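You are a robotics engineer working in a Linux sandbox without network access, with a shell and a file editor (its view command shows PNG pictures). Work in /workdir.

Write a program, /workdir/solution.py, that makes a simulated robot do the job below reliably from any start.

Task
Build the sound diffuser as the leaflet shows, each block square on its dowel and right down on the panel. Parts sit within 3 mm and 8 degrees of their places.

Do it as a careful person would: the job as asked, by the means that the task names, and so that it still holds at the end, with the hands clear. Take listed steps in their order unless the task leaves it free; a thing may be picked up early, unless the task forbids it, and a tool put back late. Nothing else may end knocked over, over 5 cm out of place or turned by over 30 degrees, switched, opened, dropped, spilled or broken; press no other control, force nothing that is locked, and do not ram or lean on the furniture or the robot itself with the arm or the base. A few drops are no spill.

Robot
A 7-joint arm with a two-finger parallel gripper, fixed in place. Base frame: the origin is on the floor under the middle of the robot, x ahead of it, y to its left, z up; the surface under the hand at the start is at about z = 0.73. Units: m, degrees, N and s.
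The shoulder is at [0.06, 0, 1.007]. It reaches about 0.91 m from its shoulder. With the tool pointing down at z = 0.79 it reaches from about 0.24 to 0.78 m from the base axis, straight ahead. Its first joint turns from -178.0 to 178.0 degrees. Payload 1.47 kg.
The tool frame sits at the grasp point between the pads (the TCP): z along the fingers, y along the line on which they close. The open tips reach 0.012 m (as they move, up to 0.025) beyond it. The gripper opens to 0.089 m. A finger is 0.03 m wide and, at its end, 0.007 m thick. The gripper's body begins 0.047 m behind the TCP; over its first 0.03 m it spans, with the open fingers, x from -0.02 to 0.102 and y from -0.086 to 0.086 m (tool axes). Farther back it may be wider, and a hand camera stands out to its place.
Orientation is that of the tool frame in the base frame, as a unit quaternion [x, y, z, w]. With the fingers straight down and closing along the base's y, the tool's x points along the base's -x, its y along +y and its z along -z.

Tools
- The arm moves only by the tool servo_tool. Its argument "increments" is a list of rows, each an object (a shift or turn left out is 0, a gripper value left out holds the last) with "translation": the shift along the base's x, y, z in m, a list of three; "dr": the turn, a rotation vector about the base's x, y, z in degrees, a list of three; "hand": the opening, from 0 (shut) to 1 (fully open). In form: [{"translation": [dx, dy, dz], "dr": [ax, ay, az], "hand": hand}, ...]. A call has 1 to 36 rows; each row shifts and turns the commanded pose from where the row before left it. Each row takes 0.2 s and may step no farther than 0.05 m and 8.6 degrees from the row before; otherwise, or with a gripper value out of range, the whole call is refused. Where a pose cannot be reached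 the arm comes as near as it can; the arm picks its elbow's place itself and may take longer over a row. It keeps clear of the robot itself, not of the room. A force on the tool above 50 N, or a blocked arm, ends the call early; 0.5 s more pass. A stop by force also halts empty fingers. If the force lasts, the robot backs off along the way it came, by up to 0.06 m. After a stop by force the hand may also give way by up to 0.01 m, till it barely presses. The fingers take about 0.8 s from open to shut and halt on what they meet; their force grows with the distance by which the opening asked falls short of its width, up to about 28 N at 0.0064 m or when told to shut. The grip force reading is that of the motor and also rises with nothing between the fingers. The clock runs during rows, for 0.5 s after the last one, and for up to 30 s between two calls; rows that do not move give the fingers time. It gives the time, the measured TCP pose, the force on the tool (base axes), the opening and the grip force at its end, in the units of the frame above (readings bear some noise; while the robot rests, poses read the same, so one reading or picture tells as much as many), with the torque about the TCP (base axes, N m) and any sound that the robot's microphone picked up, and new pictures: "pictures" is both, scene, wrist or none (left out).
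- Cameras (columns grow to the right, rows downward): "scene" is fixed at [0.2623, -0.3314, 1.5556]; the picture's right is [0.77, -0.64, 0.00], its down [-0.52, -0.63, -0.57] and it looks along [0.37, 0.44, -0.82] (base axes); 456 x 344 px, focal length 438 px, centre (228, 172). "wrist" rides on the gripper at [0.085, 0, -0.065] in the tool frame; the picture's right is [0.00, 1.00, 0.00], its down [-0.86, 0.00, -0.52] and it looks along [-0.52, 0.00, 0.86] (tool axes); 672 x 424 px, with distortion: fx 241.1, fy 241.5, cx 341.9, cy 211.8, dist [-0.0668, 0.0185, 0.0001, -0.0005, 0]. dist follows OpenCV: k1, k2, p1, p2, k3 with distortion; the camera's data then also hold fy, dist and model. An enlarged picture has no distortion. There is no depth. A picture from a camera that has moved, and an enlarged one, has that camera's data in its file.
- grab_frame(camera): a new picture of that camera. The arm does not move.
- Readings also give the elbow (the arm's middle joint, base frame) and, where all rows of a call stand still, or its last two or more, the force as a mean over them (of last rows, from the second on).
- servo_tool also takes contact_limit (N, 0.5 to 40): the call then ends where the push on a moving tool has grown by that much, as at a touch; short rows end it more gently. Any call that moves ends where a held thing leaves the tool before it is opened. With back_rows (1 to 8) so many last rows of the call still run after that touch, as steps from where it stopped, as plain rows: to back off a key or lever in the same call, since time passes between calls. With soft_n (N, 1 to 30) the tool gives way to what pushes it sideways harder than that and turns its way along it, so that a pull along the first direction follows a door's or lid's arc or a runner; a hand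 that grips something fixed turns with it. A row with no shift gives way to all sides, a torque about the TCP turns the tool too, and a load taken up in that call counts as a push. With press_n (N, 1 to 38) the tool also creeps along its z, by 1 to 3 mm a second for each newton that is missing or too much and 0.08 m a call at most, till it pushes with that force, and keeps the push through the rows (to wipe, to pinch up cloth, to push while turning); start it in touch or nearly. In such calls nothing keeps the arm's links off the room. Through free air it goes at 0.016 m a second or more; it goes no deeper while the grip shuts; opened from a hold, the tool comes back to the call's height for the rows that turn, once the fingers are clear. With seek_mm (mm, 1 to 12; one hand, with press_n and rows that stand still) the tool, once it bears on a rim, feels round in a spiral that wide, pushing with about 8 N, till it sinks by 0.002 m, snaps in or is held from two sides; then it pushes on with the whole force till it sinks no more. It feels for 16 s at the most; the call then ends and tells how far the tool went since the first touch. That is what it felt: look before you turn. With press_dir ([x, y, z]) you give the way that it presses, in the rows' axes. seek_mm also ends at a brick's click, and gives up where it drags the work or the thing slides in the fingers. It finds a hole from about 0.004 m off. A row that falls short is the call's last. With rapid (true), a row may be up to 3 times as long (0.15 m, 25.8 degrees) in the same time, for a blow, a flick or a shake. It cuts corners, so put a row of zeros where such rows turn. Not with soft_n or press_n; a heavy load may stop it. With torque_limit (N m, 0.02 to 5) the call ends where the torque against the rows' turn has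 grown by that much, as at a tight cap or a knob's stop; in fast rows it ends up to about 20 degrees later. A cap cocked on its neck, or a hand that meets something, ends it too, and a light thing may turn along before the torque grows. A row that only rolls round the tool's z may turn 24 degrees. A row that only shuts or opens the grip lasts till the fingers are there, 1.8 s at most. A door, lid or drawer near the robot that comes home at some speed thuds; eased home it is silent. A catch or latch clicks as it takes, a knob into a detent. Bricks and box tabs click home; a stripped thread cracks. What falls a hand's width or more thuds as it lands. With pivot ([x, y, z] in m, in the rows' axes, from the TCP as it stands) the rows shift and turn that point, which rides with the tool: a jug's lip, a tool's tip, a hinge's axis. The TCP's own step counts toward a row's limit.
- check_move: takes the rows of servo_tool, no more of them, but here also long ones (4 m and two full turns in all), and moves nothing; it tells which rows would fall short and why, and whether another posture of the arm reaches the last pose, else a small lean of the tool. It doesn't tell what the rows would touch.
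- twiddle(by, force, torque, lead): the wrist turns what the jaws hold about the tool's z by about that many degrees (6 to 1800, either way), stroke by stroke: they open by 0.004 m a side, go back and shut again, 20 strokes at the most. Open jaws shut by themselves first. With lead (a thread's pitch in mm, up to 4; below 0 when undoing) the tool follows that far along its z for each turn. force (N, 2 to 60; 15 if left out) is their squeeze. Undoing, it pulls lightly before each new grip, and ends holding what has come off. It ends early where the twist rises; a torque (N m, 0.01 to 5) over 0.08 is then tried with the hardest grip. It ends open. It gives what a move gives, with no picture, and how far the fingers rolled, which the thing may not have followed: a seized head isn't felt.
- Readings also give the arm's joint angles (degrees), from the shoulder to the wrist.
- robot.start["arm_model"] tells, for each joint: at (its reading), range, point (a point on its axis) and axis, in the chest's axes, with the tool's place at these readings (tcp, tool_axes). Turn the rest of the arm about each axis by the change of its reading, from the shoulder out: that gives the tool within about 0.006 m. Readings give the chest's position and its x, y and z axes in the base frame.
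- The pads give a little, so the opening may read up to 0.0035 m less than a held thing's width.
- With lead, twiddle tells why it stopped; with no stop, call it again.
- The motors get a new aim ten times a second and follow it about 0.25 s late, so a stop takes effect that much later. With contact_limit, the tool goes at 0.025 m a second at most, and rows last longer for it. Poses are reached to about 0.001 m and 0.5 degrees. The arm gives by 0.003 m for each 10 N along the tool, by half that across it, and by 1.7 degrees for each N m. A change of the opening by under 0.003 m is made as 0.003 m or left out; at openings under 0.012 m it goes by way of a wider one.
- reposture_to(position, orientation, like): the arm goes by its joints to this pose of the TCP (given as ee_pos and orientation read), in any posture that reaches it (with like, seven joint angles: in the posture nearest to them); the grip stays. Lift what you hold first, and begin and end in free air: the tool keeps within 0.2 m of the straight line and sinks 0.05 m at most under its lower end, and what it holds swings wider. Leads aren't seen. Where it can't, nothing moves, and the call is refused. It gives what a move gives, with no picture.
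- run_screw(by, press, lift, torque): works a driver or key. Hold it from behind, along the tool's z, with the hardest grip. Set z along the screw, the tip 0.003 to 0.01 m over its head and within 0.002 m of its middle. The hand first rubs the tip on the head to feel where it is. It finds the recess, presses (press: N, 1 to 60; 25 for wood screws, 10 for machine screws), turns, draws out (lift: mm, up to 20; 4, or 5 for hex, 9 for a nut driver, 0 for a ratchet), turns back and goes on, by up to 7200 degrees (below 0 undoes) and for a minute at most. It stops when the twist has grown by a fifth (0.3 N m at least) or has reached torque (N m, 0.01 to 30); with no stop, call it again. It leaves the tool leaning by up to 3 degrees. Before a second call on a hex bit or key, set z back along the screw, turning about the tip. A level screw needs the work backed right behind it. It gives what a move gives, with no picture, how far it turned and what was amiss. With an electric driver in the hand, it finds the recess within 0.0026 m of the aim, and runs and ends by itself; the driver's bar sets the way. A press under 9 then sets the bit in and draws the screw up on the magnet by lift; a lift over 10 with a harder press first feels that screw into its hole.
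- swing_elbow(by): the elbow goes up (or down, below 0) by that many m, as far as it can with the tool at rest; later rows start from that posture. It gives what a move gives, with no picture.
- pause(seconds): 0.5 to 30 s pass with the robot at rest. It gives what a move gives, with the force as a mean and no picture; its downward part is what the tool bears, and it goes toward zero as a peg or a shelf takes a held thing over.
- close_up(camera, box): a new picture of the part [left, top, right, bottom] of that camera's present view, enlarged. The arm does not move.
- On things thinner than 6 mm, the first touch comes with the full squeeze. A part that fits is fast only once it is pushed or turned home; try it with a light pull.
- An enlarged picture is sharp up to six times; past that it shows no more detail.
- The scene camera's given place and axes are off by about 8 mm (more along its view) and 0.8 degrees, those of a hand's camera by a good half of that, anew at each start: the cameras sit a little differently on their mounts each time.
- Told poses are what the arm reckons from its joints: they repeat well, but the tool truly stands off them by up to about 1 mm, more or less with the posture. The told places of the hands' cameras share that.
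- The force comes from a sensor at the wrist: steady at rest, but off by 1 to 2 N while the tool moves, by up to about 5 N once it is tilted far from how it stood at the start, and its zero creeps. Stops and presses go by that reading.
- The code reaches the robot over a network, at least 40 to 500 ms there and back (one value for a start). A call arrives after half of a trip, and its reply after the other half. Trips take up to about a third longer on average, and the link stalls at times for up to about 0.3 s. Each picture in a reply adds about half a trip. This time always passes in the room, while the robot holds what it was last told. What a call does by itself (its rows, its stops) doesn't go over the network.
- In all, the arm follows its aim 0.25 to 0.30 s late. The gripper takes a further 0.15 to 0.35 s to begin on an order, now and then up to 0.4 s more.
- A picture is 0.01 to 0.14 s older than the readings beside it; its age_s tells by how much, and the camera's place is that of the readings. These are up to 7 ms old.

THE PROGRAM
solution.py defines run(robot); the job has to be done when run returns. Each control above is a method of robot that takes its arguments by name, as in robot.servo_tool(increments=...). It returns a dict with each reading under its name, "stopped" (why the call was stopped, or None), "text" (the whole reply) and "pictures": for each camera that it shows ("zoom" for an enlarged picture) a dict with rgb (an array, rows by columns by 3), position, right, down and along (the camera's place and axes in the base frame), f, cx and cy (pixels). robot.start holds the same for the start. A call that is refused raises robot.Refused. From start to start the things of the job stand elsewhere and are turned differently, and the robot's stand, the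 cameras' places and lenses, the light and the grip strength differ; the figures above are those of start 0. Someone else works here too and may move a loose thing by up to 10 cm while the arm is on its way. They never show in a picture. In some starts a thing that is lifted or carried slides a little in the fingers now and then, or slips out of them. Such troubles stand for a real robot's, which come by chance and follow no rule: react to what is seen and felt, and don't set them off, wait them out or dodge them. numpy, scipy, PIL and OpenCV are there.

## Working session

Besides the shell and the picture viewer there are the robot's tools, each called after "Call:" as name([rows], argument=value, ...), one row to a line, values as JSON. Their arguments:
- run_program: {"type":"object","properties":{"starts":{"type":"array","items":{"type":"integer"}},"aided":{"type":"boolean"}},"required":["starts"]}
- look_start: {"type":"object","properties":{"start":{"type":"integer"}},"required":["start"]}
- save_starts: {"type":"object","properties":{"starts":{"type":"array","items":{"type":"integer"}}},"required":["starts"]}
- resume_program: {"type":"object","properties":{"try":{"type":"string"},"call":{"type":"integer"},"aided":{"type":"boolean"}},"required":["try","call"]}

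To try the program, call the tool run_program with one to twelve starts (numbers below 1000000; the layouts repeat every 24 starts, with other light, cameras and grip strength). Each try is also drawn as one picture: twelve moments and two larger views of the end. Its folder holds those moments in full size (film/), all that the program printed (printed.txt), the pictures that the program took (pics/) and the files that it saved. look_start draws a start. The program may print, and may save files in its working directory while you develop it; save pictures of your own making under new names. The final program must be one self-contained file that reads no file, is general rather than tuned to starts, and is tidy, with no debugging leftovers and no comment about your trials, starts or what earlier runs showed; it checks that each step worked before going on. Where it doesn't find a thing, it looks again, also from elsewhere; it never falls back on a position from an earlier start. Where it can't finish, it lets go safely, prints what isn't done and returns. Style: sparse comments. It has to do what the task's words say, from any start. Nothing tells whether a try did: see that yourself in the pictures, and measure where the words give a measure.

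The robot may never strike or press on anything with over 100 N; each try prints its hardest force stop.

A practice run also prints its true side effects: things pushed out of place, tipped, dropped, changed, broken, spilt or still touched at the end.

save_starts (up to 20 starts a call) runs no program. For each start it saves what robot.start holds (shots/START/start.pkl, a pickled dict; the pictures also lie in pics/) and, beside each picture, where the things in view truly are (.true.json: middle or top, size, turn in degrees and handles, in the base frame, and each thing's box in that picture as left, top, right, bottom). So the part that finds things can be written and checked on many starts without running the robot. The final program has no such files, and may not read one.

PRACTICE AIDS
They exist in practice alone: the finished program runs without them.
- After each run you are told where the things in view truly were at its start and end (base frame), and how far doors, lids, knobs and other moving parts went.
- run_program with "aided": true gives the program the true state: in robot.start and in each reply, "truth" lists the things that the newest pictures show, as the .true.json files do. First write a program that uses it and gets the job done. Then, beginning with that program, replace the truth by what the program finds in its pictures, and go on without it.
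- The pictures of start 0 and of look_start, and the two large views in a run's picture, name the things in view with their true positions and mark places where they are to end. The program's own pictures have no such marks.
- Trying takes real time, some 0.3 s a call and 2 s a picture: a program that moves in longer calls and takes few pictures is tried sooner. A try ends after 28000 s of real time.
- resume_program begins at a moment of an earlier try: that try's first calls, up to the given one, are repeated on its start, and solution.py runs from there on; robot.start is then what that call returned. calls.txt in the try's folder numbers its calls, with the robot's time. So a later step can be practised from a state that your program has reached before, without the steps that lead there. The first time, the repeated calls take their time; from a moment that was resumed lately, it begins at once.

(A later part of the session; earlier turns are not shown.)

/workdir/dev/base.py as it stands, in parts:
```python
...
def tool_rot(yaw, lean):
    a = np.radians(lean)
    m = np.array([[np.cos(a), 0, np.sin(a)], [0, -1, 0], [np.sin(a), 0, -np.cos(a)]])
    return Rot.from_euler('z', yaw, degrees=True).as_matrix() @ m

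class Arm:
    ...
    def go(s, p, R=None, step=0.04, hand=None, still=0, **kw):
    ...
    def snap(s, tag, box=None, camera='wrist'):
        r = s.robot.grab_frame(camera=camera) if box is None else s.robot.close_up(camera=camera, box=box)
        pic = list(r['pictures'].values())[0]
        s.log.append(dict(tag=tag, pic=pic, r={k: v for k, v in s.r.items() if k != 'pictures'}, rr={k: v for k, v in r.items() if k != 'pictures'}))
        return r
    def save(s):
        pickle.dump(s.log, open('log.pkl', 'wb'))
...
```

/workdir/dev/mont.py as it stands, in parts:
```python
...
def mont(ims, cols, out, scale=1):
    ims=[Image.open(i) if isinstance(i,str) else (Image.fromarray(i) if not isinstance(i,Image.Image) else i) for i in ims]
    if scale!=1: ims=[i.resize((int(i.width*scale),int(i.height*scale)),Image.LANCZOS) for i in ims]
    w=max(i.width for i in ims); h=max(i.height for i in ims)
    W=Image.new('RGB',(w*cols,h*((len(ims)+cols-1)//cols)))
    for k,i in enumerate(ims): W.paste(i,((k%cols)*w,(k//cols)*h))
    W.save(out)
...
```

```bash
cd /workdir; cat runs/007_start0/out.txt | cut -c1-260
```

```text
--- c 1 1
go [ 0.5863 -0.2329  0.89  ] err [ 0.4 -0.6 -1. ] [-0.1  0.1 -0.3] J4,6 [113.1, 39.3] F [1.0, 0.6, -0.3] w 0.0607 None t 6.4 
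go [ 0.5863 -0.2329  0.7736] err [-0.8 -0.5 -0.9] [-0.   0.2 -0.2] J4,6 [114.8, 26.5] F [0.6, 0.5, -0.4] w 0.0607 None t 11.8 {'contact_limit': 8}
hand 0 0.0381 28.3 [0.5854, -0.2333, 0.7726] [0.5, 0.5, -0.3] 13.7
go [ 0.5863 -0.2329  0.89  ] err [-0.6  0.3 -0.5] [-0.   0.1 -0.2] J4,6 [113.5, 39.1] F [0.7, 0.7, -0.7] w 0.0381 None t 14.9 
go [0.7002 0.1011 0.89  ] err [ 0.4 -1.4  0.6] [0.  0.1 0.1] J4,6 [95.6, 42.4] F [0.8, 0.3, -0.2] w 0.0381 None t 17.3 
go [0.7002 0.1011 0.8236] err [-0.1 -1.  -0.7] [-0.1  0.1  0.1] J4,6 [98.1, 34.2] F [0.5, 0.8, -0.3] w 0.0381 None t 18.3 
go [0.7002 0.1011 0.8156] err [-0.3 -0.4 -0.2] [-0.1 -0.1 -0.1] J4,6 [98.2, 33.5] F [0.6, 0.5, -0.5] w 0.0381 None t 19.5 {'contact_limit': 5}
go [0.7002 0.1011 0.7896] err [-0.  -0.6  5.2] [ 0.  -0.1 -0. ] J4,6 [98.2, 31.2] F [0.2, 0.5, 0.4] w 0.0381 stopped in row 14: the force on the tool changed by as much as was asked; the commanded pose now lies on the row's line, as far along as the tool got t
height 1.2 [-0.11, 0.07, -0.03]
go [0.7002 0.1005 0.7856] err [0.3 0.  9.1] [ 0.  -0.1 -0. ] J4,6 [98.1, 31.2] F [0.3, 0.6, 0.4] w 0.0381 stopped in row 5: the force on the tool changed by as much as was asked; the commanded pose now lies on the row's line, as far along as the tool got t 24.
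height 1.1 [-0.1, 0.08, -0.04]
hand 0.52 0.046 0.1 [0.7005, 0.1005, 0.7947] [0.6, 0.6, -0.3] 25.9
go [0.7002 0.1011 0.89  ] err [-0.4  0.3 -0.2] [ 0.   0.1 -0. ] J4,6 [95.8, 42.1] F [0.6, 0.5, -0.4] w 0.046 None t 27.3 
[('diffuser back panel', [0.672, 0.081, 0.757], -90.0, 0), ('cream wood block', [0.705, 0.101, 0.773], -90.0, 0)] [0.70389484 0.10116728 0.784     ]
--- c 2 3
go [ 0.5864 -0.1574  0.89  ] err [-0.4 -0.3 -0.1] [-0.  -0.  -0.1] J4,6 [121.1, 34.0] F [0.6, 0.7, -0.1] w 0.0601 None t 29.7 
go [ 0.5864 -0.1574  0.7736] err [-0.1  0.2 -0.9] [-0.  -0.  -0.1] J4,6 [122.3, 19.8] F [0.6, 0.8, -0.3] w 0.0601 None t 35.1 {'contact_limit': 8}
hand 0 0.0381 27.6 [0.5864, -0.1573, 0.7729] [0.7, 0.8, -0.2] 37.2
go [ 0.5864 -0.1574  0.89  ] err [-0.3 -0.1 -0.6] [ 0.1 -0.  -0. ] J4,6 [121.1, 33.8] F [0.9, 0.6, -0.4] w 0.0381 None t 38.4 
go [0.6606 0.0209 0.89  ] err [ 0.3 -0.2 -0.5] [-0.1 -0.1 -0.1] J4,6 [108.6, 37.5] F [0.6, 0.6, -0.6] w 0.0381 None t 40.8 
go [0.6606 0.0209 0.8236] err [ 0.3  0.3 -0.5] [-0.1 -0.1 -0.2] J4,6 [110.6, 29.5] F [0.7, 0.6, -0.6] w 0.0381 None t 42.6 
go [0.6606 0.0209 0.8156] err [ 0.5  0.2 -0.1] [-0.1 -0.1 -0.1] J4,6 [110.6, 28.6] F [0.6, 0.5, -0.5] w 0.0381 None t 43.8 {'contact_limit': 5}
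go [0.6606 0.0209 0.7896] err [ 0.3  0.4 18.8] [-0.1 -0.1 -0.1] J4,6 [110.7, 27.8] F [0.3, 0.7, -0.4] w 0.0381 stopped in row 6: the force on the tool changed by as much as was asked; the commanded pose now lies on the row's line, as far along as the tool got 
height 14.8 [-0.09, 0.1, -0.02]
time: 63.7
ee_pos: [0.6547, 0.0226, 0.7942]
orientation: [0.991, 0.0, 0.137, 0.001]
force: [0.9, -3.9, 9.7]
mean force: [0.51, 0.29, 6.93]
wrist_torque: [-0.17, -0.03, -0.05]
width: 0.0381
gripper_force: 27.6
joint angles: [25.8, 31.6, -23.7, 113.1, 25.9, 23.7, -15.5]
elbow: [0.2439, 0.0659, 1.2311]
joints allow a turn about the tool's z of: [210.0, -220.0]
the tool went since the first touch: [-0.0062, 0.001, -0.0007]
chest position: [-0.0003, -0.0002, 1.007]
chest axes: [[1.0, 0.0, 0.0002], [0.0, 1.0, 0.0002], [-0.0002, -0.0002, 1.0]]
height [-5.9  1.7  0.6]
go [0.6547 0.0226 0.7856] err [0.4 0.1 6.9] [-0.   1.2  0.3] J4,6 [113.3, 22.9] F [-3.3, -3.1, 19.0] w 0.0381 None t 65.3 {'contact_limit': 15}
height -1.1 [-0.17, 0.04, -0.04]
hand 0.52 0.046 0.1 [0.6552, 0.0227, 0.7925] [0.8, 0.6, -0.4] 67.3
go [0.6606 0.0209 0.89  ] err [-4.1  3.5 -7.1] [-0.2  0.1 -0.2] J4,6 [110.2, 35.8] F [0.5, 0.8, -0.2] w 0.046 None t 68.5 
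[('diffuser back panel', [0.669, 0.082, 0.757], -92.0, 0), ('cream wood block', [0.659, 0.023, 0.773], -90.0, 0)] [0.66431427 0.02095893 0.784     ]
--- c 3 0
go [0.6713 0.3962 0.89  ] err [-3.4  2.9 -7.4] [ 0.2 -0.1  0.1] J4,6 [62.2, 57.6] F [1.1, 0.5, -0.2] w 0.0601 None t 71.2 
go [0.6713 0.3962 0.7736] err [-3.1  4.2 -3.6] [0.2 0.2 0. ] J4,6 [65.8, 45.6] F [0.2, 0.9, 4.0] w 0.0605 None t 76.6 {'contact_limit': 8}
hand 0 0.0381 27.6 [0.6686, 0.402, 0.7715] [-0.3, 1.7, 5.0] 78.5
go [0.6713 0.3962 0.89  ] err [-3.9  3.1 -7.1] [-0.   0.1 -0. ] J4,6 [62.4, 57.4] F [0.9, 0.8, -0.1] w 0.0381 None t 79.9 
go [0.622  0.1407 0.89  ] err [-3.2  3.  -7.9] [ 0.   0.1 -0. ] J4,6 [114.8, 34.3] F [0.6, 0.4, -0.4] w 0.0381 None t 82.0 
go [0.622  0.1407 0.8236] err [-3.2  3.3 -7.6] [ 0.   0.1 -0. ] J4,6 [116.9, 25.4] F [1.1, 0.7, -0.3] w 0.0381 None t 83.1 
go [0.622  0.1407 0.8156] err [-3.4  3.8 -7.2] [-0.1  0.1 -0.2] J4,6 [116.9, 24.4] F [0.7, 0.7, 0.3] w 0.0381 None t 84.2 {'contact_limit': 5}
go [0.622  0.1407 0.7896] err [-3.6  3.6 18.8] [ 0.  -0.1 -0. ] J4,6 [116.9, 24.5] F [0.2, 0.5, 0.4] w 0.0381 stopped in row 3: the force on the tool changed by as much as was asked; the commanded pose now lies on the row's line, as far along as the tool got t
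height 14.8 [-0.09, 0.08, -0.02]
time: 90.5
ee_pos: [0.6148, 0.1424, 0.7933]
orientation: [0.991, 0.002, 0.136, 0.002]
force: [0.4, -0.1, 0.9]
mean force: [-0.73, 0.21, 6.21]
wrist_torque: [-0.07, 0.11, -0.01]
width: 0.0381
gripper_force: 27.9
joint angles: [39.9, 28.6, -24.4, 118.6, 16.9, 21.1, 4.3]
elbow: [0.2139, 0.1, 1.2419]
joints allow a turn about the tool's z of: [200.0, -230.0]
the tool went since the first touch: [-0.0043, -0.0021, -0.0152]
chest position: [-0.0001, -0.0001, 1.007]
chest axes: [[1.0, 0.0, 0.0], [0.0, 1.0, 0.0], [0.0, 0.0, 1.0]]
stopped in row 4: it sank and bears again, or is held from two sides; the commanded pose is now the measured one
height [-7.2  1.7 -0.3]
go [0.6148 0.1424 0.7856] err [0.4 0.  7.6] [0.1 0.7 0.1] J4,6 [118.6, 20.9] F [0.1, 0.2, 0.4] w 0.0381 stopped in row 4: the force on the tool changed by as much as was asked; the commanded pose now lies on the row's line, as far along as the tool got t 92.4 
height -0.4 [-0.09, 0.07, -0.02]
hand 0.52 0.046 0.0 [0.6152, 0.1424, 0.7932] [0.6, 0.7, -0.5] 94.1
go [0.622  0.1407 0.89  ] err [-0.  -0.1 -0.2] [0.1 0.7 0.1] J4,6 [114.7, 34.3] F [0.6, 0.7, -0.4] w 0.046 None t 95.3 
[('diffuser back panel', [0.668, 0.082, 0.757], -92.0, 0), ('cream wood block', [0.622, 0.143, 0.773], -90.0, 0)] [0.62568647 0.14075832 0.784     ]
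--- c 3 2
go [0.5914 0.3963 0.89  ] err [ 0.7  0.  -0.9] [0.3 0.6 0.5] J4,6 [90.0, 44.5] F [0.9, 0.5, -0.3] w 0.0601 None t 97.5 
go [0.5914 0.3963 0.7736] err [ 0.5 -0.1 -0.7] [0.1 0.5 0. ] J4,6 [93.1, 30.9] F [0.9, 0.3, -0.3] w 0.0601 None t 102.8 {'contact_limit': 8}
hand 0 0.0381 27.7 [0.5919, 0.3962, 0.7733] [0.8, 0.5, -0.4] 104.8
go [0.5914 0.3963 0.89  ] err [ 0.   0.1 -0.5] [0.1 0.5 0. ] J4,6 [90.0, 44.6] F [0.7, 0.7, -1.1] w 0.0381 None t 106.0 
go [0.6204 0.0637 0.89  ] err [-0.4 -0.6 -0.1] [0.4 0.7 0.1] J4,6 [118.8, 32.6] F [0.5, 1.0, -0.5] w 0.0381 None t 108.4 
go [0.6204 0.0637 0.8236] err [ 0.1 -1.  -0.7] [0.5 0.7 0.1] J4,6 [120.8, 23.7] F [0.9, 0.6, -0.8] w 0.0381 None t 109.4 
go [0.6204 0.0637 0.8156] err [ 0.5 -0.9  0.4] [0.4 0.7 0.1] J4,6 [120.8, 22.8] F [0.8, 0.7, -0.5] w 0.0381 None t 110.6 {'contact_limit': 5}
go [0.6204 0.0637 0.7896] err [-0.2 -0.5 23.1] [0.5 0.7 0.1] J4,6 [120.9, 22.4] F [0.8, 0.5, -0.2] w 0.0381 stopped in row 3: the force on the tool changed by as much as was asked; the commanded pose now lies on the row's line, as far along as the tool got t 1
height 19.1 [-0.09, 0.09, -0.02]
time: 121.3
ee_pos: [0.6155, 0.0672, 0.7953]
orientation: [0.991, 0.0, 0.134, 0.001]
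force: [0.2, 0.8, 0.3]
mean force: [-0.29, 0.34, 6.61]
wrist_torque: [-0.08, 0.09, -0.02]
width: 0.0381
gripper_force: 27.0
joint angles: [31.6, 26.0, -23.6, 121.7, 20.5, 20.2, -6.8]
elbow: [0.2171, 0.0721, 1.2491]
joints allow a turn about the tool's z of: [210.0, -230.0]
the tool went since the first touch: [-0.005, 0.004, -0.0173]
chest position: [-0.0001, -0.0001, 1.007]
chest axes: [[1.0, 0.0, 0.0], [0.0, 1.0, 0.0], [0.0, 0.0, 1.0]]
stopped in row 4: it sank and bears again, or is held from two sides; the commanded pose is now the measured one
height [-4.9  3.5  1.7]
go [0.6155 0.0672 0.7856] err [0.1 0.1 9.7] [0.1 0.4 0.2] J4,6 [121.6, 20.2] F [-0.3, 0.6, 0.5] w 0.0381 stopped in row 5: the force on the tool changed by as much as was asked; the commanded pose now lies on the row's line, as far along as the tool got t 122.
height 1.7 [-0.06, 0.06, -0.01]
hand 0.52 0.0464 0.1 [0.6157, 0.0673, 0.7953] [0.7, 0.8, -0.5] 124.7
go [0.6204 0.0637 0.89  ] err [-0.4 -0.6  0. ] [0.1 0.4 0.2] J4,6 [118.5, 33.2] F [0.9, 0.8, -0.5] w 0.046 None t 125.9 
[('diffuser back panel', [0.666, 0.085, 0.757], -92.0, 0), ('cream wood block', [0.618, 0.067, 0.773], -90.0, 0)] [0.62408967 0.06374891 0.784     ]
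--- o 0 2
go [ 0.6663 -0.2341  0.89  ] err [-0.2  0.1 -0.5] [0.2 0.2 0.3] J4,6 [93.5, 46.3] F [0.5, 0.4, -0.4] w 0.0601 None t 128.3 
go [ 0.6663 -0.2341  0.7936] err [-0.1  0.   0.1] [0.2 0.2 0.3] J4,6 [96.0, 35.5] F [0.8, 0.4, -0.5] w 0.0601 None t 132.9 {'contact_limit': 8}
hand 0 0.0381 27.7 [0.6663, -0.2337, 0.7935] [0.7, 0.6, -0.2] 134.5
go [ 0.6663 -0.2341  0.89  ] err [-0.5  0.9 -1.2] [0.2 0.1 0.3] J4,6 [93.6, 46.3] F [0.8, 0.7, -0.9] w 0.0381 None t 135.7 
go [0.7404 0.0614 0.89  ] err [ 0.4 -1.   0. ] [0.1 0.3 0.4] J4,6 [85.1, 46.0] F [0.9, 0.6, -0.9] w 0.0381 None t 138.7 
go [0.7404 0.0614 0.8436] err [-0.2 -0.9 -0.2] [0.1 0.4 0.3] J4,6 [87.4, 40.3] F [0.6, 0.4, -0.4] w 0.0381 None t 139.7 
go [0.7404 0.0614 0.8356] err [-0.   0.4  0.2] [0.2 0.3 0.3] J4,6 [87.4, 39.6] F [0.7, 0.4, -0.7] w 0.0381 None t 141.7 {'contact_limit': 5}
go [0.7404 0.0614 0.8096] err [ 0.6 -0.2 21. ] [0.2 0.3 0.4] J4,6 [87.4, 39.1] F [0.7, 0.4, 0.1] w 0.0381 stopped in row 6: the force on the tool changed by as much as was asked; the commanded pose now lies on the row's line, as far along as the tool got t 143
height 17.0 [-0.09, 0.07, -0.01]
time: 160.6
ee_pos: [0.7361, 0.0635, 0.83]
orientation: [0.991, -0.001, 0.137, 0.004]
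force: [0.1, -2.6, 7.4]
mean force: [0.7, 0.22, 7.05]
wrist_torque: [-0.23, 0.14, -0.01]
width: 0.0381
gripper_force: 28.4
joint angles: [25.4, 41.8, -24.4, 89.4, 21.6, 37.5, -6.5]
elbow: [0.278, 0.079, 1.1942]
joints allow a turn about the tool's z of: [200.0, -210.0]
the tool went since the first touch: [-0.0052, 0.0024, -0.0004]
chest position: [-0.0003, -0.0002, 1.007]
chest axes: [[1.0, 0.0, 0.0002], [0.0, 1.0, 0.0001], [-0.0002, -0.0001, 1.0]]
height [-4.3  2.1 16.4]
go [0.7361 0.0635 0.8056] err [ 6.9  0.5 13.6] [0.2 2.1 0.6] J4,6 [89.1, 34.7] F [5.5, -1.5, 19.9] w 0.0381 None t 163.8 {'contact_limit': 15}
height 5.6 [-0.18, 0.04, 0.0]
hand 0.52 0.046 0.0 [0.7429, 0.0637, 0.8181] [0.8, 0.6, -0.5] 165.4
go [0.7404 0.0614 0.89  ] err [-2.4  3.7 -8.6] [0.  0.3 0.1] J4,6 [86.4, 44.3] F [0.7, 0.7, -0.8] w 0.046 None t 166.6 
[('diffuser back panel', [0.666, 0.086, 0.757], -92.0, 0)] [0.74410373 0.06137726 0.804     ]
--- o 1 3
go [ 0.5874 -0.0838  0.89  ] err [-1.8  3.3 -7.9] [0.2 0.6 0.3] J4,6 [125.1, 32.2] F [0.7, 0.3, -0.5] w 0.0601 None t 168.7 
go [ 0.5874 -0.0838  0.7936] err [-2.4  3.1 -8. ] [0.2 0.5 0.3] J4,6 [126.3, 20.4] F [0.7, 0.3, -0.5] w 0.0601 None t 173.3 {'contact_limit': 8}
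hand 0 0.0381 28.1 [0.585, -0.0809, 0.7859] [0.5, 0.3, -0.3] 175.2
go [ 0.5874 -0.0838  0.89  ] err [-2.6  3.1 -7.9] [0.2 0.5 0.3] J4,6 [125.1, 32.4] F [0.6, 0.2, -0.6] w 0.0381 None t 176.4 
go [0.7006 0.0211 0.89  ] err [-1.5  3.8 -7.9] [ 0.3  0.5 -0.1] J4,6 [99.4, 39.2] F [0.7, 0.6, -0.8] w 0.0381 None t 177.9 
go [0.7006 0.0211 0.8436] err [-1.6  2.2 -7.9] [0.3 0.6 0.5] J4,6 [101.1, 33.5] F [0.8, 0.4, -0.8] w 0.0381 None t 178.9 
go [0.7006 0.0211 0.8356] err [-2.1  3.1 -7.7] [0.2 0.5 0.4] J4,6 [101.4, 32.5] F [0.7, 0.4, -0.8] w 0.0381 None t 180.1 {'contact_limit': 5}
go [0.7006 0.0211 0.8096] err [-1.8  3.3 13.4] [0.3 0.6 0.5] J4,6 [101.3, 32.0] F [0.9, 0.4, 0.0] w 0.0381 stopped in row 5: the force on the tool changed by as much as was asked; the commanded pose now lies on the row's line, as far along as the tool got t 18
height 9.4 [-0.07, 0.1, 0.0]
go [0.6988 0.0244 0.8056] err [ 1.4 -0.2 15.6] [0.1 0.9 0.4] J4,6 [101.4, 31.3] F [0.6, 0.6, -0.1] w 0.0381 stopped in row 9: the force on the tool changed by as much as was asked; the commanded pose now lies on the row's line, as far along as the tool got t 1
height 7.6 [-0.04, 0.08, -0.01]
hand 0.52 0.0469 0.0 [0.6989, 0.0241, 0.821] [0.8, 0.4, -0.6] 185.3
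go [0.7006 0.0211 0.89  ] err [-2.  -0.7 -0.3] [0.2 0.2 0.4] J4,6 [98.8, 40.5] F [0.7, 0.6, -1.1] w 0.0469 None t 186.3 
[('diffuser back panel', [0.666, 0.086, 0.757], -92.0, 0), ('orange wood block', [0.717, 0.025, 0.789], -94.0, 59)] [0.70431372 0.02116837 0.804     ]
```

```bash
cd /workdir; python3 -c "
import json
for b in json.load(open('shots/22/pics/000_scene.true.json'))['things']: print(b['name'][:5],b['centre'],b['yaw'],end='; ')
"; ls runs/007_start0/pics/*.png | tr '\n' ' ' | sed 's/runs.007_start0.pics.//g'; python3 -c "
import pickle,sys; sys.path.insert(0,'dev'); from mont import mont
L=pickle.load(open('runs/007_start0/log.pkl','rb'))
mont([L[i]['pic']['rgb'] for i in (1,2,3,13,14,15,17,18,19)],3,'pics/a.png')"
```

```text
diffu [0.667, 0.023, 0.757] -87.0; teal  [0.759, -0.213, 0.771] -99.0; brown [0.755, -0.138, 0.781] -92.0; orang [0.682, -0.291, 0.761] -85.0; brown [0.675, -0.142, 0.781] -78.0; brown [0.765, 0.19, 0.781] 93.0; cream [0.602, -0.295, 0.751] -89.0; teal  [0.679, -0.217, 0.771] -82.0; orang [0.595, -0.145, 0.761] -75.0; orang [0.58, 0.184, 0.761] -93.0; teal  [0.736, 0.267, 0.771] -86.0; brown [0.66, 0.188, 0.781] -79.0; cream [0.599, -0.22, 0.751] -97.0; cream [0.653, 0.338, 0.751] -90.0; orang [0.576, 0.259, 0.761] -83.0; cream [0.573, 0.334, 0.751] -76.0; 000_scene.png 000_wrist.png 002_wrist.png 005_wrist.png 013_wrist.png 014_zoom.png 021_wrist.png 024_wrist.png 032_wrist.png 033_zoom.png 041_wrist.png 044_wrist.png 052_wrist.png 053_zoom.png 061_wrist.png 064_wrist.png 072_wrist.png 073_zoom.png 081_wrist.png 084_wrist.png 091_wrist.png 092_zoom.png 101_wrist.png 103_wrist.png 110_wrist.png 111_zoom.png 118_wrist.png 
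```

View /workdir/pics/a.png

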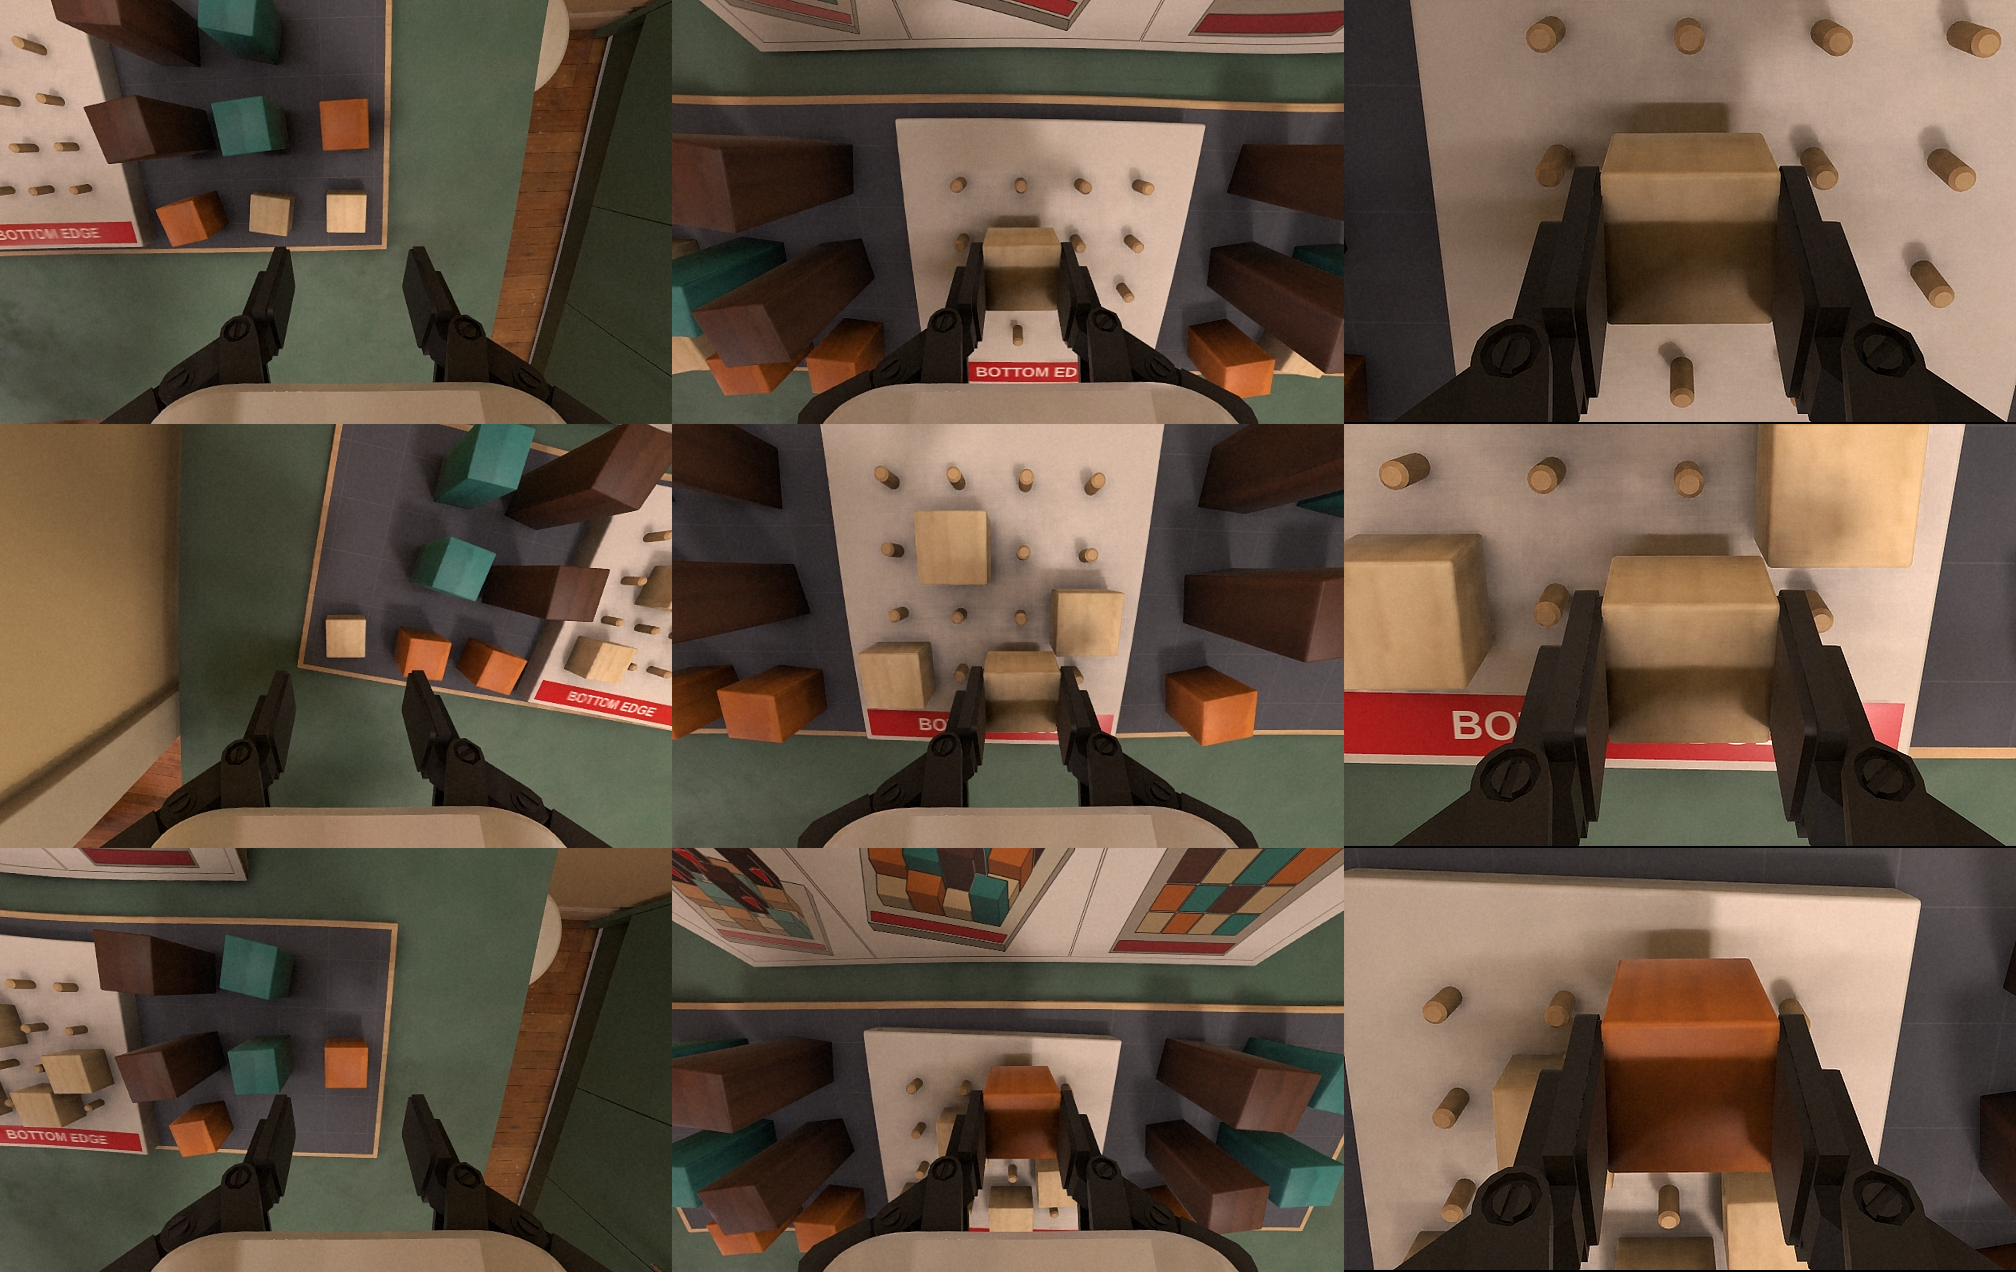

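```bash
cd /workdir
cat dev/base.py > solution.py; cat >> solution.py <<'EOF'
def look_pose(target, yaw, lean, dist, v=-0.25):
    R = tool_rot(yaw, lean)
    al = R @ np.array([-0.518, 0, 0.855]); dn = R @ np.array([-0.855, 0, -0.518])
    d = al + v * dn; d /= np.linalg.norm(d)
    cam = np.array(target) - d * dist
    return cam - R @ np.array([0.085, 0, -0.065]), R
def run(robot):
    sys.stdout = open('out.txt', 'w')
    a = Arm(robot)
    P = np.array([t for t in robot.start['truth'] if 'panel' in t['name']][0]['centre'])
    R = tool_rot(0, 20)
    a.r = robot.reposture_to(position=[0.56, 0.08, 1.05], orientation=Rot.from_matrix(R).as_quat().tolist(), like=[8, 0, 0, 90, 0, 60, 0])
    a.cp, a.cR = np.array([0.56, 0.08, 1.05]), R
    a.snap('survey', [0, 0, 672, 424])
    a.go(P + [0.0, -0.06, 0.24], tool_rot(0, 35))
    a.snap('leaf', [160, 0, 540, 240])
    for yaw, lean, d, dx, dy in [(0, 15, 0.33, 0, 0), (0, 15, 0.26, -0.02, 0.12), (0, 15, 0.22, 0, 0), (0, 15, 0.26, -0.02, -0.12), (50, 15, 0.25, 0, 0), (0, 0, 0.25, 0, 0), (-50, 15, 0.25, 0, 0), (0, 35, 0.26, 0.04, 0)]:
        p, R = look_pose(P, yaw, lean, d)
        a.go(p + [dx, dy, 0], R, still=1)
        q = (P + np.array([[x, y, 0] for x in (-.125, .125) for y in (-.115, .115)]) - a.cp) @ R - [0.086, 0, -0.066]
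        q = q @ np.array([[0, 1, 0], [-0.855, 0, -0.518], [-0.518, 0, 0.855]]).T
        uv = q[:, :2] / q[:, 2:] * 241 + [342, 212]
        a.snap('cal', np.r_[np.maximum(uv.min(0), 0), np.minimum(uv.max(0), [672, 424])].astype(int).tolist())
        if dy: a.snap('side', [0, 0, 672, 424])
    a.snap('z1', [0, 0, 672, 424]); a.snap('z3', [230, 100, 460, 245]); a.snap('raw')
    a.save(); sys.stdout.close(); sys.stdout = sys.__stdout__
EOF
```

```text
(no output)
```

Call:
run_program(starts=[24,25,26,3,28,36,46,37], aided=true)

```text
start 24: the program ran to its end; ended at 39 s after 25 calls; force stops 0; side effects: none; picture: runs/008_start24/film.png
truly, at the start (base frame, m): diffuser back panel middle [0.672, 0.081, 0.757], turned -90.0 degrees; teal wood block middle [0.75, -0.16, 0.771], turned -102.0 degrees; brown wood block middle [0.751, -0.085, 0.781], turned -95.0 degrees; orange wood block middle [0.67, -0.234, 0.761], turned -88.0 degrees; brown wood block middle [0.671, -0.084, 0.781], turned -81.0 degrees; brown wood block middle [0.753, 0.245, 0.781], turned -99.0 degrees; cream wood block middle [0.59, -0.233, 0.751], turned -92.0 degrees; teal wood block middle [0.67, -0.159, 0.771], turned -85.0 degrees; orange wood block middle [0.591, -0.083, 0.761], turned -78.0 degrees; orange wood block middle [0.593, 0.247, 0.761], turned -96.0 degrees; teal wood block middle [0.754, 0.32, 0.771], turned -89.0 degrees; brown wood block middle [0.673, 0.246, 0.781], turned -82.0 degrees; cream wood block middle [0.59, -0.158, 0.751], turned -100.0 degrees; cream wood block middle [0.675, 0.396, 0.751], turned -93.0 degrees; orange wood block middle [0.594, 0.322, 0.761], turned -86.0 degrees; cream wood block middle [0.595, 0.397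, 0.751], turned -79.0 degrees
truly, at the end (base frame, m): diffuser back panel middle [0.672, 0.081, 0.757], turned -90.0 degrees; teal wood block middle [0.75, -0.16, 0.771], turned -102.0 degrees; brown wood block middle [0.751, -0.085, 0.781], turned -95.0 degrees; orange wood block middle [0.67, -0.234, 0.761], turned -88.0 degrees; brown wood block middle [0.671, -0.084, 0.781], turned -81.0 degrees; brown wood block middle [0.753, 0.245, 0.781], turned -99.0 degrees; cream wood block middle [0.59, -0.233, 0.751], turned -92.0 degrees; teal wood block middle [0.67, -0.159, 0.771], turned -85.0 degrees; orange wood block middle [0.591, -0.083, 0.761], turned -78.0 degrees; orange wood block middle [0.593, 0.247, 0.761], turned -96.0 degrees; teal wood block middle [0.754, 0.32, 0.771], turned -89.0 degrees; brown wood block middle [0.673, 0.246, 0.781], turned -82.0 degrees; cream wood block middle [0.59, -0.158, 0.751], turned -100.0 degrees; cream wood block middle [0.675, 0.396, 0.751], turned -93.0 degrees; orange wood block middle [0.594, 0.322, 0.761], turned -86.0 degrees; cream wood block middle [0.595, 0.397, 0.751], turned -79.0 degrees

start 25: the program ran to its end; ended at 32 s after 25 calls; force stops 0; side effects: none; picture: runs/008_start25/film.png
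truly, at the start (base frame, m): diffuser back panel middle [0.636, -0.028, 0.757], turned -92.0 degrees; teal wood block middle [0.708, -0.27, 0.771], turned -104.0 degrees; brown wood block middle [0.71, -0.195, 0.781], turned -97.0 degrees; orange wood block middle [0.625, -0.343, 0.761], turned -90.0 degrees; brown wood block middle [0.63, -0.193, 0.781], turned -83.0 degrees; brown wood block middle [0.721, 0.134, 0.781], turned -101.0 degrees; cream wood block middle [0.545, -0.34, 0.751], turned -94.0 degrees; teal wood block middle [0.628, -0.268, 0.771], turned -87.0 degrees; orange wood block middle [0.55, -0.19, 0.761], turned -80.0 degrees; orange wood block middle [0.561, 0.14, 0.761], turned -98.0 degrees; teal wood block middle [0.724, 0.209, 0.771], turned -91.0 degrees; brown wood block middle [0.641, 0.137, 0.781], turned -84.0 degrees; cream wood block middle [0.548, -0.265, 0.751], turned -102.0 degrees; cream wood block middle [0.646, 0.287, 0.751], turned -95.0 degrees; orange wood block middle [0.564, 0.215, 0.761], turned -88.0 degrees; cream wood block middle [0.566, 0.29, 0.751], turned -81.0 degrees
truly, at the end (base frame, m): diffuser back panel middle [0.636, -0.028, 0.757], turned -92.0 degrees; teal wood block middle [0.708, -0.27, 0.771], turned -104.0 degrees; brown wood block middle [0.71, -0.195, 0.781], turned -97.0 degrees; orange wood block middle [0.625, -0.343, 0.761], turned -90.0 degrees; brown wood block middle [0.63, -0.193, 0.781], turned -83.0 degrees; brown wood block middle [0.721, 0.134, 0.781], turned -101.0 degrees; cream wood block middle [0.545, -0.34, 0.751], turned -94.0 degrees; teal wood block middle [0.628, -0.268, 0.771], turned -87.0 degrees; orange wood block middle [0.55, -0.19, 0.761], turned -80.0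 degrees; orange wood block middle [0.561, 0.14, 0.761], turned -98.0 degrees; teal wood block middle [0.724, 0.209, 0.771], turned -91.0 degrees; brown wood block middle [0.641, 0.137, 0.781], turned -84.0 degrees; cream wood block middle [0.548, -0.265, 0.751], turned -102.0 degrees; cream wood block middle [0.646, 0.287, 0.751], turned -95.0 degrees; orange wood block middle [0.564, 0.215, 0.761], turned -88.0 degrees; cream wood block middle [0.566, 0.29, 0.751], turned -81.0 degrees

start 26: the program ran to its end; ended at 23 s after 25 calls; force stops 0; side effects: none; picture: runs/008_start26/film.png
truly, at the start (base frame, m): diffuser back panel middle [0.684, 0.123, 0.757], turned -91.0 degrees; teal wood block middle [0.76, -0.119, 0.771], turned -103.0 degrees; brown wood block middle [0.761, -0.044, 0.781], turned -96.0 degrees; orange wood block middle [0.678, -0.192, 0.761], turned -89.0 degrees; brown wood block middle [0.681, -0.042, 0.781], turned -82.0 degrees; brown wood block middle [0.768, 0.286, 0.781], turned -100.0 degrees; cream wood block middle [0.598, -0.191, 0.751], turned -93.0 degrees; teal wood block middle [0.68, -0.117, 0.771], turned -86.0 degrees; orange wood block middle [0.601, -0.041, 0.761], turned -79.0 degrees; orange wood block middle [0.608, 0.289, 0.761], turned -97.0 degrees; teal wood block middle [0.769, 0.361, 0.771], turned -90.0 degrees; brown wood block middle [0.688, 0.288, 0.781], turned -83.0 degrees; cream wood block middle [0.6, -0.116, 0.751], turned -101.0 degrees; cream wood block middle [0.691, 0.438, 0.751], turned -94.0 degrees; orange wood block middle [0.609, 0.364, 0.761], turned -87.0 degrees; cream wood block middle [0.611, 0.439, 0.751], turned -80.0 degrees
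truly, at the end (base frame, m): diffuser back panel middle [0.684, 0.123, 0.757], turned -91.0 degrees; teal wood block middle [0.76, -0.119, 0.771], turned -103.0 degrees; brown wood block middle [0.761, -0.044, 0.781], turned -96.0 degrees; orange wood block middle [0.678, -0.192, 0.761], turned -89.0 degrees; brown wood block middle [0.681, -0.042, 0.781], turned -82.0 degrees; brown wood block middle [0.768, 0.286, 0.781], turned -100.0 degrees; cream wood block middle [0.598, -0.191, 0.751], turned -93.0 degrees; teal wood block middle [0.68, -0.117, 0.771], turned -86.0 degrees; orange wood block middle [0.601, -0.041, 0.761], turned -79.0 degrees; orange wood block middle [0.608, 0.289, 0.761], turned -97.0 degrees; teal wood block middle [0.769, 0.361, 0.771], turned -90.0 degrees; brown wood block middle [0.688, 0.288, 0.781], turned -83.0 degrees; cream wood block middle [0.6, -0.116, 0.751], turned -101.0 degrees; cream wood block middle [0.691, 0.438, 0.751], turned -94.0 degrees; orange wood block middle [0.609, 0.364, 0.761], turned -87.0 degrees; cream wood block middle [0.611, 0.439, 0.751], turned -80.0 degrees

start 3: the program ran to its end; ended at 28 s after 25 calls; force stops 0; side effects: none; picture: runs/008_start3/film.png
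truly, at the start (base frame, m): diffuser back panel middle [0.62, 0.086, 0.757], turned -91.0 degrees; teal wood block middle [0.697, -0.155, 0.771], turned -103.0 degrees; brown wood block middle [0.698, -0.08, 0.781], turned -96.0 degrees; orange wood block middle [0.616, -0.229, 0.761], turned -89.0 degrees; brown wood block middle [0.618, -0.079, 0.781], turned -82.0 degrees; brown wood block middle [0.702, 0.25, 0.781], turned -100.0 degrees; cream wood block middle [0.536, -0.228, 0.751], turned -93.0 degrees; teal wood block middle [0.617, -0.154, 0.771], turned -86.0 degrees; orange wood block middle [0.538, -0.078, 0.761], turned -79.0 degrees; orange wood block middle [0.542, 0.252, 0.761], turned -97.0 degrees; teal wood block middle [0.703, 0.325, 0.771], turned -90.0 degrees; brown wood block middle [0.622, 0.251, 0.781], turned -83.0 degrees; cream wood block middle [0.537, -0.153, 0.751], turned -101.0 degrees; cream wood block middle [0.623, 0.401, 0.751], turned -94.0 degrees; orange wood block middle [0.543, 0.327, 0.761], turned -87.0 degrees; cream wood block middle [0.543, 0.402, 0.751], turned -80.0 degrees
truly, at the end (base frame, m): diffuser back panel middle [0.62, 0.086, 0.757], turned -91.0 degrees; teal wood block middle [0.697, -0.155, 0.771], turned -103.0 degrees; brown wood block middle [0.698, -0.08, 0.781], turned -96.0 degrees; orange wood block middle [0.616, -0.229, 0.761], turned -89.0 degrees; brown wood block middle [0.618, -0.079, 0.781], turned -82.0 degrees; brown wood block middle [0.702, 0.25, 0.781], turned -100.0 degrees; cream wood block middle [0.536, -0.228, 0.751], turned -93.0 degrees; teal wood block middle [0.617, -0.154, 0.771], turned -86.0 degrees; orange wood block middle [0.538, -0.078, 0.761], turned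 -79.0 degrees; orange wood block middle [0.542, 0.252, 0.761], turned -97.0 degrees; teal wood block middle [0.703, 0.325, 0.771], turned -90.0 degrees; brown wood block middle [0.622, 0.251, 0.781], turned -83.0 degrees; cream wood block middle [0.537, -0.153, 0.751], turned -101.0 degrees; cream wood block middle [0.623, 0.401, 0.751], turned -94.0 degrees; orange wood block middle [0.543, 0.327, 0.761], turned -87.0 degrees; cream wood block middle [0.543, 0.402, 0.751], turned -80.0 degrees

start 28: the program ran to its end; ended at 27 s after 25 calls; force stops 0; side effects: none; picture: runs/008_start28/film.png
truly, at the start (base frame, m): diffuser back panel middle [0.612, 0.182, 0.757], turned -90.0 degrees; teal wood block middle [0.692, -0.058, 0.771], turned -102.0 degrees; brown wood block middle [0.692, 0.017, 0.781], turned -95.0 degrees; orange wood block middle [0.612, -0.133, 0.761], turned -88.0 degrees; brown wood block middle [0.612, 0.017, 0.781], turned -81.0 degrees; brown wood block middle [0.693, 0.347, 0.781], turned -99.0 degrees; cream wood block middle [0.532, -0.133, 0.751], turned -92.0 degrees; teal wood block middle [0.612, -0.058, 0.771], turned -85.0 degrees; orange wood block middle [0.532, 0.017, 0.761], turned -78.0 degrees; orange wood block middle [0.533, 0.347, 0.761], turned -96.0 degrees; teal wood block middle [0.693, 0.422, 0.771], turned -89.0 degrees; brown wood block middle [0.613, 0.347, 0.781], turned -82.0 degrees; cream wood block middle [0.532, -0.058, 0.751], turned -100.0 degrees; cream wood block middle [0.613, 0.497, 0.751], turned -93.0 degrees; orange wood block middle [0.533, 0.422, 0.761], turned -86.0 degrees; cream wood block middle [0.533, 0.497, 0.751], turned -79.0 degrees
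truly, at the end (base frame, m): diffuser back panel middle [0.612, 0.182, 0.757], turned -90.0 degrees; teal wood block middle [0.692, -0.058, 0.771], turned -102.0 degrees; brown wood block middle [0.692, 0.017, 0.781], turned -95.0 degrees; orange wood block middle [0.612, -0.133, 0.761], turned -88.0 degrees; brown wood block middle [0.612, 0.017, 0.781], turned -81.0 degrees; brown wood block middle [0.693, 0.347, 0.781], turned -99.0 degrees; cream wood block middle [0.532, -0.133, 0.751], turned -92.0 degrees; teal wood block middle [0.612, -0.058, 0.771], turned -85.0 degrees; orange wood block middle [0.532, 0.017, 0.761], turned -78.0 degrees; orange wood block middle [0.533, 0.347, 0.761], turned -96.0 degrees; teal wood block middle [0.693, 0.422, 0.771], turned -89.0 degrees; brown wood block middle [0.613, 0.347, 0.781], turned -82.0 degrees; cream wood block middle [0.532, -0.058, 0.751], turned -100.0 degrees; cream wood block middle [0.613, 0.497, 0.751], turned -93.0 degrees; orange wood block middle [0.533, 0.422, 0.761], turned -86.0 degrees; cream wood block middle [0.533, 0.497, 0.751], turned -79.0 degrees

start 36: the program ran to its end; ended at 38 s after 25 calls; force stops 0; side effects: none; picture: runs/008_start36/film.png
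truly, at the start (base frame, m): diffuser back panel middle [0.619, 0.218, 0.757], turned -89.0 degrees; teal wood block middle [0.705, -0.02, 0.771], turned -101.0 degrees; brown wood block middle [0.703, 0.055, 0.781], turned -94.0 degrees; orange wood block middle [0.627, -0.097, 0.761], turned -87.0 degrees; brown wood block middle [0.623, 0.053, 0.781], turned -80.0 degrees; brown wood block middle [0.695, 0.385, 0.781], turned -98.0 degrees; cream wood block middle [0.547, -0.099, 0.751], turned -91.0 degrees; teal wood block middle [0.625, -0.022, 0.771], turned -84.0 degrees; orange wood block middle [0.543, 0.051, 0.761], turned -77.0 degrees; orange wood block middle [0.535, 0.381, 0.761], turned -95.0 degrees; teal wood block middle [0.693, 0.46, 0.771], turned -88.0 degrees; brown wood block middle [0.615, 0.383, 0.781], turned -81.0 degrees; cream wood block middle [0.545, -0.024, 0.751], turned -99.0 degrees; cream wood block middle [0.611, 0.533, 0.751], turned -92.0 degrees; orange wood block middle [0.533, 0.456, 0.761], turned -85.0 degrees; cream wood block middle [0.495, 0.518, 0.751], turned -89.0 degrees
truly, at the end (base frame, m): diffuser back panel middle [0.619, 0.218, 0.757], turned -89.0 degrees; teal wood block middle [0.705, -0.02, 0.771], turned -101.0 degrees; brown wood block middle [0.703, 0.055, 0.781], turned -94.0 degrees; orange wood block middle [0.627, -0.097, 0.761], turned -87.0 degrees; brown wood block middle [0.623, 0.053, 0.781], turned -80.0 degrees; brown wood block middle [0.695, 0.385, 0.781], turned -98.0 degrees; cream wood block middle [0.547, -0.099, 0.751], turned -91.0 degrees; teal wood block middle [0.625, -0.022, 0.771], turned -84.0 degrees; orange wood block middle [0.543, 0.051, 0.761], turned -77.0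 degrees; orange wood block middle [0.535, 0.381, 0.761], turned -95.0 degrees; teal wood block middle [0.693, 0.46, 0.771], turned -88.0 degrees; brown wood block middle [0.615, 0.383, 0.781], turned -81.0 degrees; cream wood block middle [0.545, -0.024, 0.751], turned -99.0 degrees; cream wood block middle [0.611, 0.533, 0.751], turned -92.0 degrees; orange wood block middle [0.533, 0.456, 0.761], turned -85.0 degrees; cream wood block middle [0.495, 0.518, 0.751], turned -89.0 degrees

start 46: the program ran to its end; ended at 33 s after 25 calls; force stops 0; side effects: none; picture: runs/008_start46/film.png
truly, at the start (base frame, m): diffuser back panel middle [0.667, 0.023, 0.757], turned -87.0 degrees; teal wood block middle [0.759, -0.213, 0.771], turned -99.0 degrees; brown wood block middle [0.755, -0.138, 0.781], turned -92.0 degrees; orange wood block middle [0.682, -0.291, 0.761], turned -85.0 degrees; brown wood block middle [0.675, -0.142, 0.781], turned -78.0 degrees; brown wood block middle [0.765, 0.19, 0.781], turned 93.0 degrees; cream wood block middle [0.602, -0.295, 0.751], turned -89.0 degrees; teal wood block middle [0.679, -0.217, 0.771], turned -82.0 degrees; orange wood block middle [0.595, -0.145, 0.761], turned -75.0 degrees; orange wood block middle [0.58, 0.184, 0.761], turned -93.0 degrees; teal wood block middle [0.736, 0.267, 0.771], turned -86.0 degrees; brown wood block middle [0.66, 0.188, 0.781], turned -79.0 degrees; cream wood block middle [0.599, -0.22, 0.751], turned -97.0 degrees; cream wood block middle [0.653, 0.338, 0.751], turned -90.0 degrees; orange wood block middle [0.576, 0.259, 0.761], turned -83.0 degrees; cream wood block middle [0.573, 0.334, 0.751], turned -76.0 degrees
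truly, at the end (base frame, m): diffuser back panel middle [0.667, 0.023, 0.757], turned -87.0 degrees; teal wood block middle [0.759, -0.213, 0.771], turned -99.0 degrees; brown wood block middle [0.755, -0.138, 0.781], turned -92.0 degrees; orange wood block middle [0.682, -0.291, 0.761], turned -85.0 degrees; brown wood block middle [0.675, -0.142, 0.781], turned -78.0 degrees; brown wood block middle [0.765, 0.19, 0.781], turned 93.0 degrees; cream wood block middle [0.602, -0.295, 0.751], turned -89.0 degrees; teal wood block middle [0.679, -0.217, 0.771], turned -82.0 degrees; orange wood block middle [0.595, -0.145, 0.761], turned -75.0 degrees; orange wood block middle [0.58, 0.184, 0.761], turned -93.0 degrees; teal wood block middle [0.736, 0.267, 0.771], turned -86.0 degrees; brown wood block middle [0.66, 0.188, 0.781], turned -79.0 degrees; cream wood block middle [0.599, -0.22, 0.751], turned -97.0 degrees; cream wood block middle [0.653, 0.338, 0.751], turned -90.0 degrees; orange wood block middle [0.576, 0.259, 0.761], turned -83.0 degrees; cream wood block middle [0.573, 0.334, 0.751], turned -76.0 degrees

start 37: the program ran to its end; ended at 26 s after 25 calls; force stops 0; side effects: none; picture: runs/008_start37/film.png
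truly, at the start (base frame, m): diffuser back panel middle [0.61, -0.022, 0.757], turned -90.0 degrees; teal wood block middle [0.69, -0.262, 0.771], turned -102.0 degrees; brown wood block middle [0.69, -0.187, 0.781], turned -95.0 degrees; orange wood block middle [0.61, -0.337, 0.761], turned -88.0 degrees; brown wood block middle [0.61, -0.187, 0.781], turned -81.0 degrees; brown wood block middle [0.69, 0.143, 0.781], turned -99.0 degrees; cream wood block middle [0.53, -0.337, 0.751], turned -92.0 degrees; teal wood block middle [0.61, -0.262, 0.771], turned -85.0 degrees; orange wood block middle [0.53, -0.187, 0.761], turned -78.0 degrees; orange wood block middle [0.53, 0.122, 0.761], turned -151.0 degrees; teal wood block middle [0.69, 0.218, 0.771], turned -89.0 degrees; brown wood block middle [0.61, 0.143, 0.781], turned -82.0 degrees; cream wood block middle [0.53, -0.262, 0.751], turned -100.0 degrees; cream wood block middle [0.61, 0.293, 0.751], turned -93.0 degrees; orange wood block middle [0.53, 0.218, 0.761], turned -86.0 degrees; cream wood block middle [0.53, 0.293, 0.751], turned -79.0 degrees
truly, at the end (base frame, m): diffuser back panel middle [0.61, -0.022, 0.757], turned -90.0 degrees; teal wood block middle [0.69, -0.262, 0.771], turned -102.0 degrees; brown wood block middle [0.69, -0.187, 0.781], turned -95.0 degrees; orange wood block middle [0.61, -0.337, 0.761], turned -88.0 degrees; brown wood block middle [0.61, -0.187, 0.781], turned -81.0 degrees; brown wood block middle [0.69, 0.143, 0.781], turned -99.0 degrees; cream wood block middle [0.53, -0.337, 0.751], turned -92.0 degrees; teal wood block middle [0.61, -0.262, 0.771], turned -85.0 degrees; orange wood block middle [0.53, -0.187, 0.761], turned -78.0 degrees; orange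 wood block middle [0.53, 0.122, 0.761], turned -151.0 degrees; teal wood block middle [0.69, 0.218, 0.771], turned -89.0 degrees; brown wood block middle [0.61, 0.143, 0.781], turned -82.0 degrees; cream wood block middle [0.53, -0.262, 0.751], turned -100.0 degrees; cream wood block middle [0.61, 0.293, 0.751], turned -93.0 degrees; orange wood block middle [0.53, 0.218, 0.761], turned -86.0 degrees; cream wood block middle [0.53, 0.293, 0.751], turned -79.0 degrees
```

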